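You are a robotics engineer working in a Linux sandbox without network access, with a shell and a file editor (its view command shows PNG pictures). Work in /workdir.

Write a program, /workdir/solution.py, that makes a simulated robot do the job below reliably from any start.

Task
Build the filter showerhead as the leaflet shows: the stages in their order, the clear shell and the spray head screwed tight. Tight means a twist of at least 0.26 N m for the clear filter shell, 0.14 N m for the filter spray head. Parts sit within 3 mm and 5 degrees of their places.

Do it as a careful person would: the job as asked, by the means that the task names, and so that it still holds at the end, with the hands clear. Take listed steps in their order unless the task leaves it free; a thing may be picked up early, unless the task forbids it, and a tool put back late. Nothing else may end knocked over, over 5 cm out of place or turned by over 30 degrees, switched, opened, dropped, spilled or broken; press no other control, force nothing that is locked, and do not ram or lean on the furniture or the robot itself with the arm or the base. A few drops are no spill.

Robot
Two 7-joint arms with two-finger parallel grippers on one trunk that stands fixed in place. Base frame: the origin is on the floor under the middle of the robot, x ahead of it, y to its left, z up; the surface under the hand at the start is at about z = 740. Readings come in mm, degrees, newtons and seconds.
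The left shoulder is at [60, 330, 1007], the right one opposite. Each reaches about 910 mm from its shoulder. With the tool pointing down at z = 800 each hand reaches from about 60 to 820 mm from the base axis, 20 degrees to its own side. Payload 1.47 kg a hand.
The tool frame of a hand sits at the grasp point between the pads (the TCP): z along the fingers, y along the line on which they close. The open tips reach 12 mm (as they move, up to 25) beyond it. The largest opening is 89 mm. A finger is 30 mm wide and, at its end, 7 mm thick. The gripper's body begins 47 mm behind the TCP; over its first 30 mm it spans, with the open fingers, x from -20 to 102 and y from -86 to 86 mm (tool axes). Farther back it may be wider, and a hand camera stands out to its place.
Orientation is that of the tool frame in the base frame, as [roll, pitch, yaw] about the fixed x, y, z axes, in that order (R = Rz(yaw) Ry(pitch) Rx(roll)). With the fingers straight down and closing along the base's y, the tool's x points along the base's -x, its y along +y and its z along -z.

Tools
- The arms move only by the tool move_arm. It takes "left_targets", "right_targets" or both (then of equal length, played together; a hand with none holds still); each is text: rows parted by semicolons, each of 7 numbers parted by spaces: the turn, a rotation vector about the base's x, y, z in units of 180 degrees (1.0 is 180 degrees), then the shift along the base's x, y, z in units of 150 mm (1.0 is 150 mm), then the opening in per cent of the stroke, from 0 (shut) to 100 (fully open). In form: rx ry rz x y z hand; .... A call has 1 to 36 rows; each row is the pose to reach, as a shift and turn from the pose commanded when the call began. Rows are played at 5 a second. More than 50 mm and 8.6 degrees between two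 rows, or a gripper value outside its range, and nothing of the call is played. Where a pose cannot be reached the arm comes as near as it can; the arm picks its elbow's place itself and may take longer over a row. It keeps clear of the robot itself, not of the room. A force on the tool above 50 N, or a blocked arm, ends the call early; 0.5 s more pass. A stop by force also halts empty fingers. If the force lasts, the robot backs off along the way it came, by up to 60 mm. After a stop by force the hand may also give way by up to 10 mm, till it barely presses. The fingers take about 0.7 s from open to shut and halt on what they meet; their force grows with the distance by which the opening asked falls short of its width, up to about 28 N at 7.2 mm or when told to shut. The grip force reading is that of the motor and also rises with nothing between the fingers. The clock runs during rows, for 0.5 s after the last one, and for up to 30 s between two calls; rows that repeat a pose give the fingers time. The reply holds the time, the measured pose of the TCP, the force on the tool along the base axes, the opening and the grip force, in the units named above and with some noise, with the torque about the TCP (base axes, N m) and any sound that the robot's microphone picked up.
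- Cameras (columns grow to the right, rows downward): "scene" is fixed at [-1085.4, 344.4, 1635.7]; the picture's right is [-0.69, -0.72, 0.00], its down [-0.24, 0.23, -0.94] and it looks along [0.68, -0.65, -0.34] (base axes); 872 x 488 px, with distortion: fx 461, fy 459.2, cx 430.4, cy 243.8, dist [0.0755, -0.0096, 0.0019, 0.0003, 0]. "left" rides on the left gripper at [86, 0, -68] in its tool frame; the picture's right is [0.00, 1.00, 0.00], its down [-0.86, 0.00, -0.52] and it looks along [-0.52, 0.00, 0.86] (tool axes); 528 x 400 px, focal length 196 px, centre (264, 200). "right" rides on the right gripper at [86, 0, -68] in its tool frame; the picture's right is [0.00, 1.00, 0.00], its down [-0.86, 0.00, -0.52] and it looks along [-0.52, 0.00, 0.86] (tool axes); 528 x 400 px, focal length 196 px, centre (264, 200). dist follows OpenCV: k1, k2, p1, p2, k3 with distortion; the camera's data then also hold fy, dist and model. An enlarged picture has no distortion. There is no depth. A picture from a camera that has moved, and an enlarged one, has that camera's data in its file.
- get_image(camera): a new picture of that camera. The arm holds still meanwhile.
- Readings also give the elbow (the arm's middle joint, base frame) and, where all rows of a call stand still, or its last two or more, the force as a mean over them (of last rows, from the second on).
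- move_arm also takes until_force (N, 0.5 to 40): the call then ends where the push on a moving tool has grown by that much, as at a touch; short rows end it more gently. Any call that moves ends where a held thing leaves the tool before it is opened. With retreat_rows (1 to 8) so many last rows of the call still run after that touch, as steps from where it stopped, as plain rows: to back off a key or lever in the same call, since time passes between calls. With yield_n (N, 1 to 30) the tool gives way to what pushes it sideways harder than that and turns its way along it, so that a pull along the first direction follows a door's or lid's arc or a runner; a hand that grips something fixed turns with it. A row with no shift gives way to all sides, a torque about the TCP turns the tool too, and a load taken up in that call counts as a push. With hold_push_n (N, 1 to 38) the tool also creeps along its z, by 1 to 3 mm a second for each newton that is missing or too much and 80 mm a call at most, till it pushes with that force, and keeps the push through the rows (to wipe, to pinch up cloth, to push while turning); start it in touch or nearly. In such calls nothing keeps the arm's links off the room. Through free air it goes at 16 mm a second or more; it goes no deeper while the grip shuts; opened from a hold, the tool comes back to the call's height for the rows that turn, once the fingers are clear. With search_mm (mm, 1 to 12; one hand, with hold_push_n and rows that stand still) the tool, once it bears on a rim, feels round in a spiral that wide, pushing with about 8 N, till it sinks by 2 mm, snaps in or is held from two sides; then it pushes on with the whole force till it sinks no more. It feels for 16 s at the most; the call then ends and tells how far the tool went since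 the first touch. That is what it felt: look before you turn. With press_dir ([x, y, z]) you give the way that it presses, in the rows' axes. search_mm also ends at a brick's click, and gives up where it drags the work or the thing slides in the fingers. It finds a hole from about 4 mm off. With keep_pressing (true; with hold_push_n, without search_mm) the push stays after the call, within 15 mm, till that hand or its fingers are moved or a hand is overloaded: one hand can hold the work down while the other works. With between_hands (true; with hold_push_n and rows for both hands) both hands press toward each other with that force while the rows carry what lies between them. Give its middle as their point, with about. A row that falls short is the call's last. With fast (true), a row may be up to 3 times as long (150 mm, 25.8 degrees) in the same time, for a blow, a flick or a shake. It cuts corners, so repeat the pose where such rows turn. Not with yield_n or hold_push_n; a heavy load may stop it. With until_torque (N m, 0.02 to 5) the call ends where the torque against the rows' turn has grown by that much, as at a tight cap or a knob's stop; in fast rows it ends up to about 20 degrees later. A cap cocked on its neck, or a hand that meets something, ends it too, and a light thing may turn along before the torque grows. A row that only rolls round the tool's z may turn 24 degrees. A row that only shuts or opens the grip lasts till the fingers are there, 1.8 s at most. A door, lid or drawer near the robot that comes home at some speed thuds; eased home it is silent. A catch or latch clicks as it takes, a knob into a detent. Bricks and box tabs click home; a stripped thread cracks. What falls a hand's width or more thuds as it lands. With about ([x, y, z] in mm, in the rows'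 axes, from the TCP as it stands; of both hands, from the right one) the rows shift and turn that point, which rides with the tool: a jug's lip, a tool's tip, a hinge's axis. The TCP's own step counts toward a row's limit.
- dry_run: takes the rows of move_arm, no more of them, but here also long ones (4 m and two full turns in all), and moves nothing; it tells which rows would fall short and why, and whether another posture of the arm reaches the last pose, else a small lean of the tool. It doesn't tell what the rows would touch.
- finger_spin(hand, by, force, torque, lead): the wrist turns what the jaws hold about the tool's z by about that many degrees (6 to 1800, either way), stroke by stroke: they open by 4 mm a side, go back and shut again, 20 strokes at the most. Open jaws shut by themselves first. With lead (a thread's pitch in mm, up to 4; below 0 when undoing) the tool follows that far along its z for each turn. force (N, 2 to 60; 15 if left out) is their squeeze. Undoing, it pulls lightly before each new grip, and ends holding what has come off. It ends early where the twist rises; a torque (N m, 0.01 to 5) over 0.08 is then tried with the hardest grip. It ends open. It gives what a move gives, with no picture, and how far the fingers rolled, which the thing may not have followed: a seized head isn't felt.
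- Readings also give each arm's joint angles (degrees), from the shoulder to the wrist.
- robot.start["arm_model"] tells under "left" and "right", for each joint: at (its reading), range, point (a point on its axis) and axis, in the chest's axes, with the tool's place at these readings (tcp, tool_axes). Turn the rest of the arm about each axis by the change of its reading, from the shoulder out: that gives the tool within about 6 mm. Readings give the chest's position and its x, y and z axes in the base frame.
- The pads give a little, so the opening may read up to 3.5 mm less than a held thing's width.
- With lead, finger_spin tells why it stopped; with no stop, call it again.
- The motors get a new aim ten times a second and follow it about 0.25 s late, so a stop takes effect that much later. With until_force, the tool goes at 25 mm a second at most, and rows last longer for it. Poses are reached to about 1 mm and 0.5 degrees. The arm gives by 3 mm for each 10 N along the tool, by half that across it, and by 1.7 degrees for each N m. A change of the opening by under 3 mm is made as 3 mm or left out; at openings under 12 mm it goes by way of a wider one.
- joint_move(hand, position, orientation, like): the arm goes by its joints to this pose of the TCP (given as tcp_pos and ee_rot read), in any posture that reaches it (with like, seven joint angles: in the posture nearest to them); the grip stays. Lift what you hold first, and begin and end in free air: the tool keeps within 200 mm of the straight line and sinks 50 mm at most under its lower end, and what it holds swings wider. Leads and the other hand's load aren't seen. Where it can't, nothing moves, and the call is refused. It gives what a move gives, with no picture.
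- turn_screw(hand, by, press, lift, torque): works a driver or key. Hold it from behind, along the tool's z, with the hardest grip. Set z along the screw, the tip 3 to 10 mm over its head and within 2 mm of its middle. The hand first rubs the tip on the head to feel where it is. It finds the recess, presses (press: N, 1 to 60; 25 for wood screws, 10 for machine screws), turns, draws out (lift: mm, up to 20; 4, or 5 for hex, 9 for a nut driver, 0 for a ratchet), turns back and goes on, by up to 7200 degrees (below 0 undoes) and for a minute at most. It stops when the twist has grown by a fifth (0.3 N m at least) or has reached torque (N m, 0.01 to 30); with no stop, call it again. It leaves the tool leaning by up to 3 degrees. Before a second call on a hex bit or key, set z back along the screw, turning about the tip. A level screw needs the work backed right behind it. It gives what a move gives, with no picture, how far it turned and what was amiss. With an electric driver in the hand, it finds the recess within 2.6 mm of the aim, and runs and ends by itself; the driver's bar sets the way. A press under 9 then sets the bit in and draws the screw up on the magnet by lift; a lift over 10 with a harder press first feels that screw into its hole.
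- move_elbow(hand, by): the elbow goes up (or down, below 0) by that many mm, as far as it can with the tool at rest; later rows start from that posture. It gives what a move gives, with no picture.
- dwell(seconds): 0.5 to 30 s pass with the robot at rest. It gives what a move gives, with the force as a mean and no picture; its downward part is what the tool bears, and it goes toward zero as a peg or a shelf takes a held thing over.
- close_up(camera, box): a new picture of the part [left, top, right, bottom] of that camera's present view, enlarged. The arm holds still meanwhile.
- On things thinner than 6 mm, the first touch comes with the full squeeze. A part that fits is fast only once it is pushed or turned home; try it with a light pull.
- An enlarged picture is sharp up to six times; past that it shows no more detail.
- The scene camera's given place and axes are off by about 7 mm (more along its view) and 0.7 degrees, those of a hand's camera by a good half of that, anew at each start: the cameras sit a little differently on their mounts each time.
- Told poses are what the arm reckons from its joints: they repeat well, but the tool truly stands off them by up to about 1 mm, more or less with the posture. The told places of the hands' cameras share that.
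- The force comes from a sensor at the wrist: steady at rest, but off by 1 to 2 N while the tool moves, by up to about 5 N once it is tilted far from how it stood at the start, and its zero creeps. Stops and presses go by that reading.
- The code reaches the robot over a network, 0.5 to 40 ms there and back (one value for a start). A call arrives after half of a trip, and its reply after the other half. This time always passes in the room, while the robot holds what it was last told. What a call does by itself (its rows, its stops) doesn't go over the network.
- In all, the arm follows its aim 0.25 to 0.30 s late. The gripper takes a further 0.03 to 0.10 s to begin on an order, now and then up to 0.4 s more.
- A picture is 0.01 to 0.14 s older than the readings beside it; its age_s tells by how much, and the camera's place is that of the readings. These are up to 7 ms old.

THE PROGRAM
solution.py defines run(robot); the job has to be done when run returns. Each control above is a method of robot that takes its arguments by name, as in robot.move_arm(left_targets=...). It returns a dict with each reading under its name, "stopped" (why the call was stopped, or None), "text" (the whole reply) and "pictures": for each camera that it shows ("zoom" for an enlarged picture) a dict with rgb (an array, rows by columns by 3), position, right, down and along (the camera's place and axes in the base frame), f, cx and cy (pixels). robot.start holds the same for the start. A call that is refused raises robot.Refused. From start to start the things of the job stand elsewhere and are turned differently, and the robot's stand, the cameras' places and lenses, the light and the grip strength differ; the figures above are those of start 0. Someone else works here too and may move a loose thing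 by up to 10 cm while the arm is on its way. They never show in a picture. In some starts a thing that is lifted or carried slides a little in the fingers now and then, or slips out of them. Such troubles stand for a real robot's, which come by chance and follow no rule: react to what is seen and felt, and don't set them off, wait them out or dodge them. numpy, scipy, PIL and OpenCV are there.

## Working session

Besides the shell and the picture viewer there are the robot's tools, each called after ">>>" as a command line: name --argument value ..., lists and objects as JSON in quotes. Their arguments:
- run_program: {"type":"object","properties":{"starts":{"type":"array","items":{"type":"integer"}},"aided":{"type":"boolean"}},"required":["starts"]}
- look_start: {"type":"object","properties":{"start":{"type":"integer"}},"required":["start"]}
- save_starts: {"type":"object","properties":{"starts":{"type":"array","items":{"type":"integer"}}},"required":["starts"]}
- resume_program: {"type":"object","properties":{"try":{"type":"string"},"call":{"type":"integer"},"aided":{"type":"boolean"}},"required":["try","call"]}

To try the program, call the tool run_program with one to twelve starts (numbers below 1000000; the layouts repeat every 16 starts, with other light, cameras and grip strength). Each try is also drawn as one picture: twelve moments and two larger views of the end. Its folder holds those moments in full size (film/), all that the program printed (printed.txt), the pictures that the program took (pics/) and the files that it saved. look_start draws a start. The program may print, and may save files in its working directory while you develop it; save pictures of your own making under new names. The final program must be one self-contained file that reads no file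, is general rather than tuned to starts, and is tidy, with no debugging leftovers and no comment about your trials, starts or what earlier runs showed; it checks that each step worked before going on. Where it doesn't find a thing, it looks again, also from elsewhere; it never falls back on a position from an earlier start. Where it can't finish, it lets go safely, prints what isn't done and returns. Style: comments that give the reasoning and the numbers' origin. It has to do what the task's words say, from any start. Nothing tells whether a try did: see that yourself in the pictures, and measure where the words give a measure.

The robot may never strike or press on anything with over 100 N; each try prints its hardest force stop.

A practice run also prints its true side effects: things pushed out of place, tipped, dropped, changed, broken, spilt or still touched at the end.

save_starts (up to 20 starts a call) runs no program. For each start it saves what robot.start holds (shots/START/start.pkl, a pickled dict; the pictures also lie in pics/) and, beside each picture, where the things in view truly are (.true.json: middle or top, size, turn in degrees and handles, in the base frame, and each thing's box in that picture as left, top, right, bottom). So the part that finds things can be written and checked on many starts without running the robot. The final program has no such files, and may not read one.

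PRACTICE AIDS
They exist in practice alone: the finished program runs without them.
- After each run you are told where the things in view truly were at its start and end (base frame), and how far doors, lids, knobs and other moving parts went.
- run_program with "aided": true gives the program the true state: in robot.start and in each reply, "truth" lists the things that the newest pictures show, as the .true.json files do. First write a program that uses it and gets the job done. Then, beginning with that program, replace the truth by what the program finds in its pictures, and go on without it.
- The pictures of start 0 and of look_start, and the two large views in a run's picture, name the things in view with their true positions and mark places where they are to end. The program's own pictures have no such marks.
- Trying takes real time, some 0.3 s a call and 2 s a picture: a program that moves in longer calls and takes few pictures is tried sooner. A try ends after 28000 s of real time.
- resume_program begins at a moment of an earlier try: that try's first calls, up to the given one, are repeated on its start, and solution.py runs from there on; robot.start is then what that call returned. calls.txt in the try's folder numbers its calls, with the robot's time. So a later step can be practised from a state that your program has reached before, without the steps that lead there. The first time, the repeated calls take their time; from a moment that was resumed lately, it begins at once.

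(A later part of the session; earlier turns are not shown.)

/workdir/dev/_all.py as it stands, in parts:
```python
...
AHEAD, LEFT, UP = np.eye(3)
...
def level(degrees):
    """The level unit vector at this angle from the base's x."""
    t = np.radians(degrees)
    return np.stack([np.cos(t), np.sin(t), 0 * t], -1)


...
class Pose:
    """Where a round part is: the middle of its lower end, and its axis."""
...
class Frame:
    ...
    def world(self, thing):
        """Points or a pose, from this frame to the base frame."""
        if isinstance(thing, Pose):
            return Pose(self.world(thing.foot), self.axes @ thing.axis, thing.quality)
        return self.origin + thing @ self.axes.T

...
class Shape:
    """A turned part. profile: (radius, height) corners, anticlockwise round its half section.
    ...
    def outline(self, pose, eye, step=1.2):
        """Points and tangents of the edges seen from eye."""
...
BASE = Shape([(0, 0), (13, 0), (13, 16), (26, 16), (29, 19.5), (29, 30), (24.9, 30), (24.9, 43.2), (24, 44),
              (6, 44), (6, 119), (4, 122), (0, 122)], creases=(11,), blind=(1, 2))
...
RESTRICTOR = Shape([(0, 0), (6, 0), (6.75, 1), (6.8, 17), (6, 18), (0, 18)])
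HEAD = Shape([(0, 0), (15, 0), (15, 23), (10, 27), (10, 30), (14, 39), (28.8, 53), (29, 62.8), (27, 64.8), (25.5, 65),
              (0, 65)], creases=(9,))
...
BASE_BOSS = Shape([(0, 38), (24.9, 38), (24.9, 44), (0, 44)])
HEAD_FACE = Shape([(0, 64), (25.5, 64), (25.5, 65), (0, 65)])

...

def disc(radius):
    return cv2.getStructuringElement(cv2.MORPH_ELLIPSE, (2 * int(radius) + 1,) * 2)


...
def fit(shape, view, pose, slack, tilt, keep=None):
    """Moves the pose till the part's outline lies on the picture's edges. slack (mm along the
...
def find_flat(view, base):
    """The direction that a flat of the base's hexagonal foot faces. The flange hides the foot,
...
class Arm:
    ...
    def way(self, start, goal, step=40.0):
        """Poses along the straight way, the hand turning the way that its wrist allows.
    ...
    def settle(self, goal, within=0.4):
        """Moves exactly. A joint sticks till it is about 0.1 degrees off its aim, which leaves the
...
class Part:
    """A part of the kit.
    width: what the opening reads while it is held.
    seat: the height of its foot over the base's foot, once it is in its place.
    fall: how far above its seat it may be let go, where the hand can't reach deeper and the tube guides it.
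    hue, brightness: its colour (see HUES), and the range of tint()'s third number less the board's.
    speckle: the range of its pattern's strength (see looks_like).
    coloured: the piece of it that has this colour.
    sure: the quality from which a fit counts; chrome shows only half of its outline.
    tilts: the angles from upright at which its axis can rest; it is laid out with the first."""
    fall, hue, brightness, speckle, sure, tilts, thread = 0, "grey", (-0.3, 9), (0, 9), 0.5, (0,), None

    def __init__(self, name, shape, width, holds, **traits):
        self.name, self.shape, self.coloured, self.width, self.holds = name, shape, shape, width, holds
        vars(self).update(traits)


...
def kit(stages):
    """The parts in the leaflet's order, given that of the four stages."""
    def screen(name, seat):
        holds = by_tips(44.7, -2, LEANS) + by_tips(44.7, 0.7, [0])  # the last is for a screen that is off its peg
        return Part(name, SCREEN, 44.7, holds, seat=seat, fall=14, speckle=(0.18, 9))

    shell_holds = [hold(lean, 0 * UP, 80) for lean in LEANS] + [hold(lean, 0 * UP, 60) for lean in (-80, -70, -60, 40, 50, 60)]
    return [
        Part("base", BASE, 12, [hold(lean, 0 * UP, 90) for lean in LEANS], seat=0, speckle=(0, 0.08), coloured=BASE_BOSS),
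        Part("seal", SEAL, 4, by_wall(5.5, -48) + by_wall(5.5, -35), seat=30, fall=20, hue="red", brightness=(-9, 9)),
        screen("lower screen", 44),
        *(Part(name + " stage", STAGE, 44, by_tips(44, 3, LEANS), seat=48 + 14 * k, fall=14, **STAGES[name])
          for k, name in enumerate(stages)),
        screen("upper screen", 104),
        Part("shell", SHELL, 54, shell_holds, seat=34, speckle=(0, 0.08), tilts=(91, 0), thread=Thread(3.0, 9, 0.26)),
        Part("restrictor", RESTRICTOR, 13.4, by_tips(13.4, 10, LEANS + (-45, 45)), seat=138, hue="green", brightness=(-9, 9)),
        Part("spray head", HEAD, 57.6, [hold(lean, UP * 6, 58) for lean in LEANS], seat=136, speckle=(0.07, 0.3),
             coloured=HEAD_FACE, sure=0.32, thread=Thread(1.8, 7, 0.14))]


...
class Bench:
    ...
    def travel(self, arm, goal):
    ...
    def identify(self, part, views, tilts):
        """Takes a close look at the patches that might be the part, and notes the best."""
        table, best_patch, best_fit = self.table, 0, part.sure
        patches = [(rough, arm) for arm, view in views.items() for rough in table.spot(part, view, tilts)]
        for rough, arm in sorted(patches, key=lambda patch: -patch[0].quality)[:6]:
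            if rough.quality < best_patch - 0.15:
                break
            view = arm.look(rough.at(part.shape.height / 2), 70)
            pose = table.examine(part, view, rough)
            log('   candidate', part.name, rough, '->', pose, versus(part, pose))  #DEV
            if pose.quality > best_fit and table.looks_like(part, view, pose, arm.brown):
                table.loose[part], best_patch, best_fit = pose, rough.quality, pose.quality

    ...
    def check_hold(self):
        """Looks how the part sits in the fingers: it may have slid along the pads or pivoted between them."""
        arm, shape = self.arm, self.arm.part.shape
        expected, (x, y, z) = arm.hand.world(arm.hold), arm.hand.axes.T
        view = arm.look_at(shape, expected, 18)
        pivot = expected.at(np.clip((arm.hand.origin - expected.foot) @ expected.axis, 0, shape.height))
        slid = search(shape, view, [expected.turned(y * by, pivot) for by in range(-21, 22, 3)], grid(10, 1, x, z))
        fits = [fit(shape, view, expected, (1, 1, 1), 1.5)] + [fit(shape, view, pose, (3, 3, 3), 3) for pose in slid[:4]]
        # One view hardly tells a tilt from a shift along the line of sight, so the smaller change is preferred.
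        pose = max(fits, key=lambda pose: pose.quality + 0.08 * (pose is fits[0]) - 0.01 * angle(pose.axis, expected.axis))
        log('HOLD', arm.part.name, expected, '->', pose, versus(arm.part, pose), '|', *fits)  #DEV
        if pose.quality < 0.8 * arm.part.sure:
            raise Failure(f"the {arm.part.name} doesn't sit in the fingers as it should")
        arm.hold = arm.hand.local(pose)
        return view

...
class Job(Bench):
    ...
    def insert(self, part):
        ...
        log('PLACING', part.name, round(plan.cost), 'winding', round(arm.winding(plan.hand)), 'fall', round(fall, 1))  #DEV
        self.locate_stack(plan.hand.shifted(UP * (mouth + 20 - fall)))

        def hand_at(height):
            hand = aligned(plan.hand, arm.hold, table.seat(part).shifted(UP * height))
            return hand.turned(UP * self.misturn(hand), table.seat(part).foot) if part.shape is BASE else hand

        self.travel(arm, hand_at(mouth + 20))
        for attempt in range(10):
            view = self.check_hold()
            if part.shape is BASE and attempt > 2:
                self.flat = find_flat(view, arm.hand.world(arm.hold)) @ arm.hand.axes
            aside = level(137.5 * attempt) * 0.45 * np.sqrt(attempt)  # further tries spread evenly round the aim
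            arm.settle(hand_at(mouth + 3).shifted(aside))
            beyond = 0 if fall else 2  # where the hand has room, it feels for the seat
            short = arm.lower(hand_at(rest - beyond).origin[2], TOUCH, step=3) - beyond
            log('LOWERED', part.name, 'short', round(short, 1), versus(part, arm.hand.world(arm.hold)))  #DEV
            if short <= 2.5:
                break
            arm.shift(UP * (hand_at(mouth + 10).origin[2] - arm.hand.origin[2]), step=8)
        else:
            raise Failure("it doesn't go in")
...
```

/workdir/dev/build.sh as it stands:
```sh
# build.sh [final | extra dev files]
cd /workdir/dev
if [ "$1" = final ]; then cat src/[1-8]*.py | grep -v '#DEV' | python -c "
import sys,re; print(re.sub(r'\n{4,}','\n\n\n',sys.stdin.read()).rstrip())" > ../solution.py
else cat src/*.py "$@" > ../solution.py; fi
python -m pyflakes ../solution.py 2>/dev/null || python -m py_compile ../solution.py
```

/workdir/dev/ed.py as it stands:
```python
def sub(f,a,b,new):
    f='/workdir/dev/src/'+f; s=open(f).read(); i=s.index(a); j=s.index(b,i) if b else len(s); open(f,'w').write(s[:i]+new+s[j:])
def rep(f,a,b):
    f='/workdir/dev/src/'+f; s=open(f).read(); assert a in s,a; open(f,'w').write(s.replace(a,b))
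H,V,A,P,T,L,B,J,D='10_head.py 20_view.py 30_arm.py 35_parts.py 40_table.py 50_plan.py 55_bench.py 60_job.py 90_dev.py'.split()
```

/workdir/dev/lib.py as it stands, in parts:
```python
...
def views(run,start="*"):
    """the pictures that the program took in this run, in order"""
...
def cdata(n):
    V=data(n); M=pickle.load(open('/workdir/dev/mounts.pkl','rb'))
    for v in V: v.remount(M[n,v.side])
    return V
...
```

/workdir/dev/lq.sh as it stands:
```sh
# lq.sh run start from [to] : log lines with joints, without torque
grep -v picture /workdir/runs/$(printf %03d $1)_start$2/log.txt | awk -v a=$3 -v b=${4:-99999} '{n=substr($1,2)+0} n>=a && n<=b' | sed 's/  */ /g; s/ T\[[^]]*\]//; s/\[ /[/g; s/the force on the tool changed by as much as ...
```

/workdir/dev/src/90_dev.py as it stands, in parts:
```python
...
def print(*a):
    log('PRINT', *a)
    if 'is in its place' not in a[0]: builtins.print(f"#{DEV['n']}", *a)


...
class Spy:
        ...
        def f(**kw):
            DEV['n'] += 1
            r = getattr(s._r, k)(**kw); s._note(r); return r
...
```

View /workdir/dev/a.png

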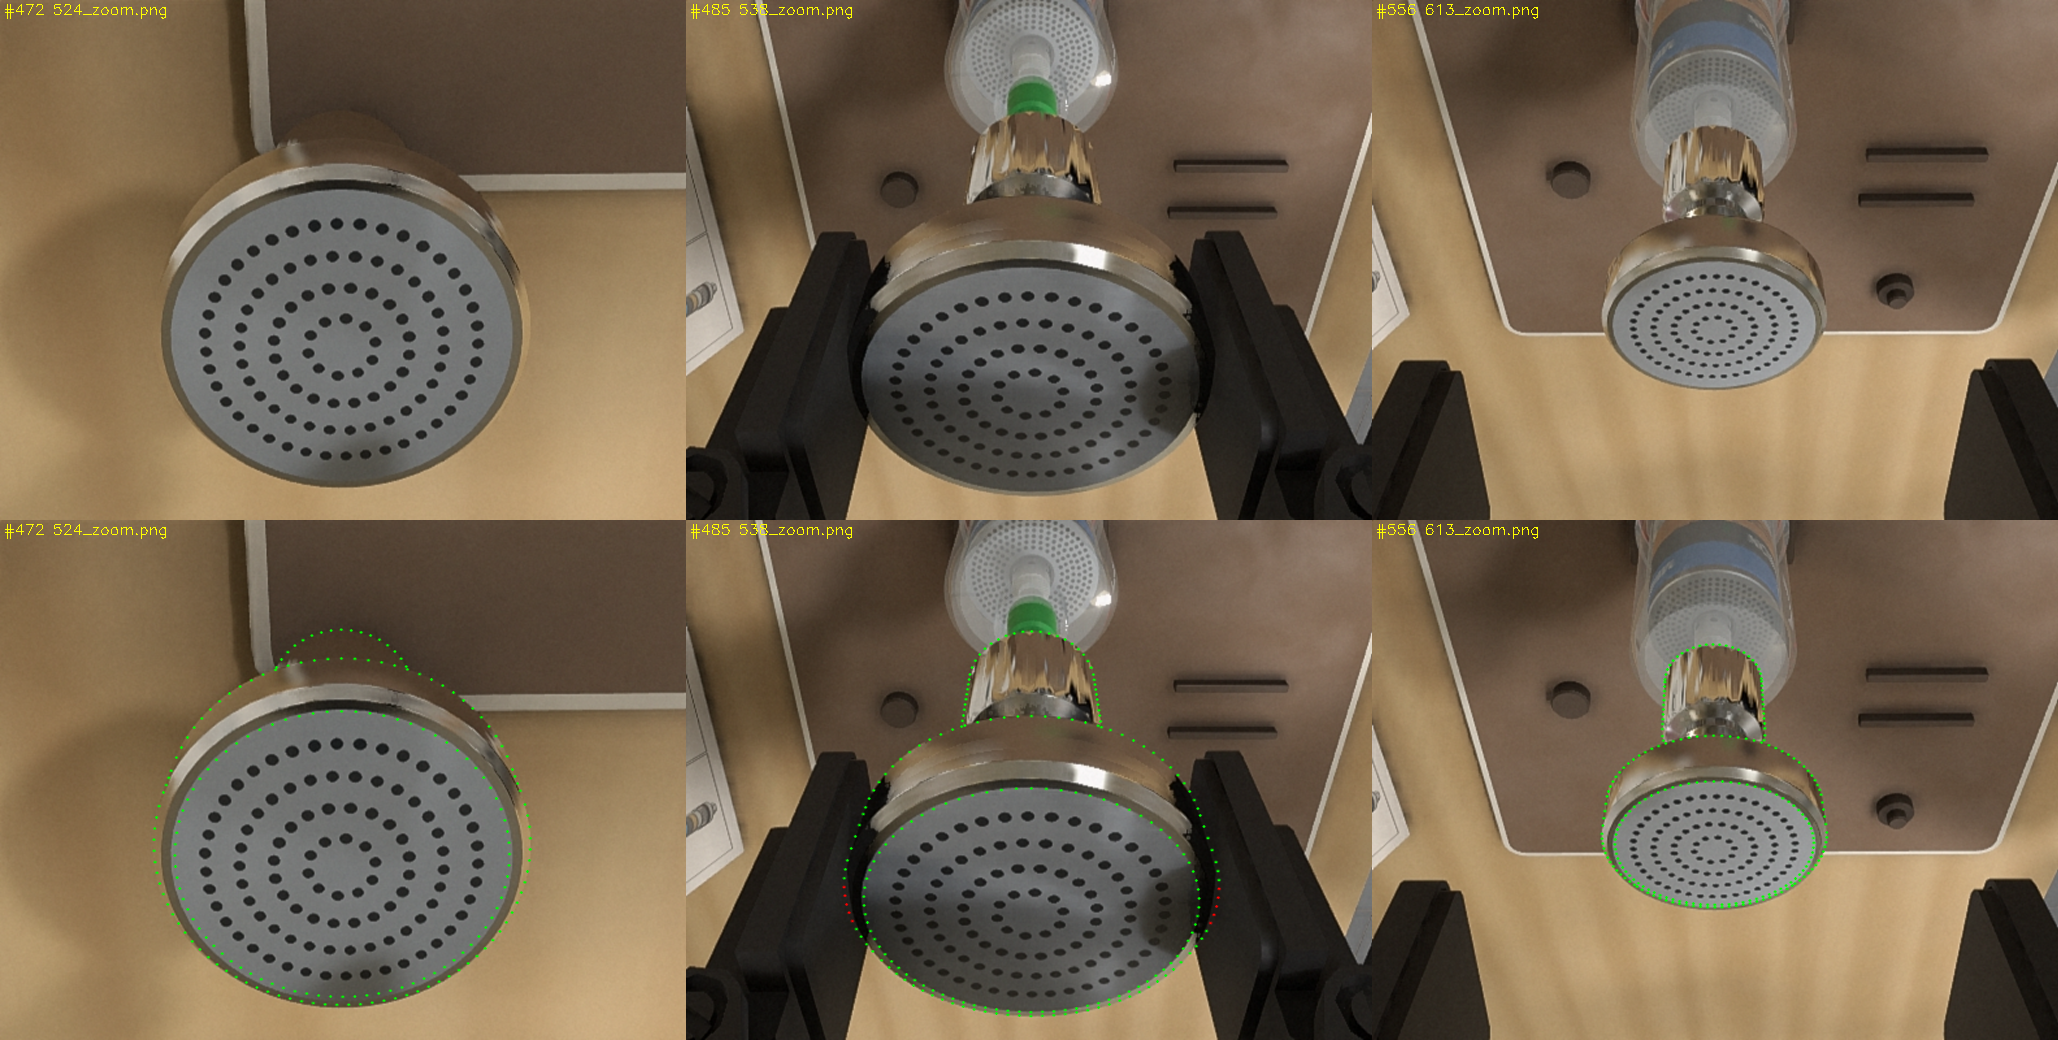

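```bash
cd /workdir/dev; cat > t16.py <<'EOF'
from lib import *
import _all; _all.log=lambda *a:0
S=[]
for v in views(39,6):
    i=v.info
    if i['part']=='spray head' and i['why'] in ('inspect','check_hold','height_on_stack'):
        S.append((v,Pose(np.array(i['truths']['head']['centre'],float)-UP*32)))
for n in range(16):
    v=[v for v in cdata(n)[4:-1] if 'head' in v.info['truth']['name']][0]; S.append((v,Pose(np.array(v.info['truth']['centre'],float)-UP*32)))
for rf,rr,zr,z1 in [(25.5,27,64.8,53),(26,27,64.8,53),(26,27.3,64.8,53),(26,27.5,65,53),(26,27.5,64.5,53),(26.3,27.5,65,53),(26,27.5,65,54),(26,27.5,65,52)]:
    sh=Shape([(0, 0), (15, 0), (15, 23), (10, 27), (10, 30), (14, 39), (29, z1), (29, 62.8), (rr, zr), (rf, 65),(0, 65)], creases=(9,))
    F=[fit(sh,v,P,(2,2,3),0.5) for v,P in S]; dz=np.array([f.foot[2]-P.foot[2] for f,(v,P) in zip(F,S)]); q=np.array([f.quality for f in F])
    print(rf,rr,zr,z1,'dz',dz[:3],dz[3:].mean().round(2),dz[3:].std().round(2),'q',q[:3],q[3:].mean().round(2),q[3:].min().round(2))
EOF
python t16.py
```

```text
25.5 27 64.8 53 dz [1.29 0.87 1.47] 2.51 1.15 q [0.54 0.7  0.87] 0.69 0.49
26 27 64.8 53 dz [0.4  0.2  0.15] 0.17 0.77 q [0.8  0.7  0.79] 0.82 0.74
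26 27.3 64.8 53 dz [0.4  0.34 0.6 ] 0.17 0.77 q [0.8  0.84 0.87] 0.82 0.74
26 27.5 65 53 dz [0.27 0.18 0.36] 0.14 0.77 q [0.8  0.85 0.88] 0.82 0.74
26 27.5 64.5 53 dz [0.4  0.24 0.6 ] 0.17 0.77 q [0.8  0.71 0.82] 0.82 0.74
26.3 27.5 65 53 dz [-0.54 -0.04 -0.12] -1.97 0.83 q [0.73 0.8  0.84] 0.79 0.68
26 27.5 65 54 dz [0.34 0.21 0.38] 0.45 0.76 q [0.73 0.76 0.81] 0.78 0.72
26 27.5 65 52 dz [0.13 0.1  0.14] -0.3 0.82 q [0.8  0.8  0.91] 0.81 0.73
```

```bash
cd /workdir/dev; python - <<'EOF'
from ed import *
import re
rep(V,"(28.8, 53), (29, 62.8), (27, 64.8), (25.5, 65),","(29, 52.7), (29, 62.8), (27.5, 65), (26, 65),")
rep(V,"[(0, 64), (25.5, 64), (25.5, 65), (0, 65)]","[(0, 64), (26, 64), (26, 65), (0, 65)]")
rep(V,"def disc(radius):","SURE = 0.5  # the quality from which a fit counts: true fits reach 0.7 to 0.9, false ones about 0.3\n\n\ndef disc(radius):")
rep(P,"    sure: the quality from which a fit counts; chrome shows only half of its outline.\n","")
rep(P,'speckle, sure, tilts, thread = 0, "grey", (-0.3, 9), (0, 9), 0.5, (0,), None','speckle, tilts, thread = 0, "grey", (-0.3, 9), (0, 9), (0,), None')
rep(P," sure=0.32,","")
rep(B,"arm.part.sure","SURE"); rep(B,"part.sure","SURE"); rep(J,"part.sure","SURE")
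sub(J,"        for attempt in range(10):\n            view = self.check_hold()","            arm.settle(hand_at(mouth + 3)",'''        flat = self.flat
        for attempt in range(12):
            view = self.check_hold()
            if part.shape is BASE:  # it may have spun in the grip, but between the fingers its holes show less well
                self.flat = find_flat(view, arm.hand.world(arm.hold)) @ arm.hand.axes if attempt % 3 else flat
            aside = level(137.5 * attempt) * 0.45 * np.sqrt(max(attempt - 1, 0))  # further tries spread evenly round the aim
''')
EOF
sh build.sh
```

```text
(no output)
```

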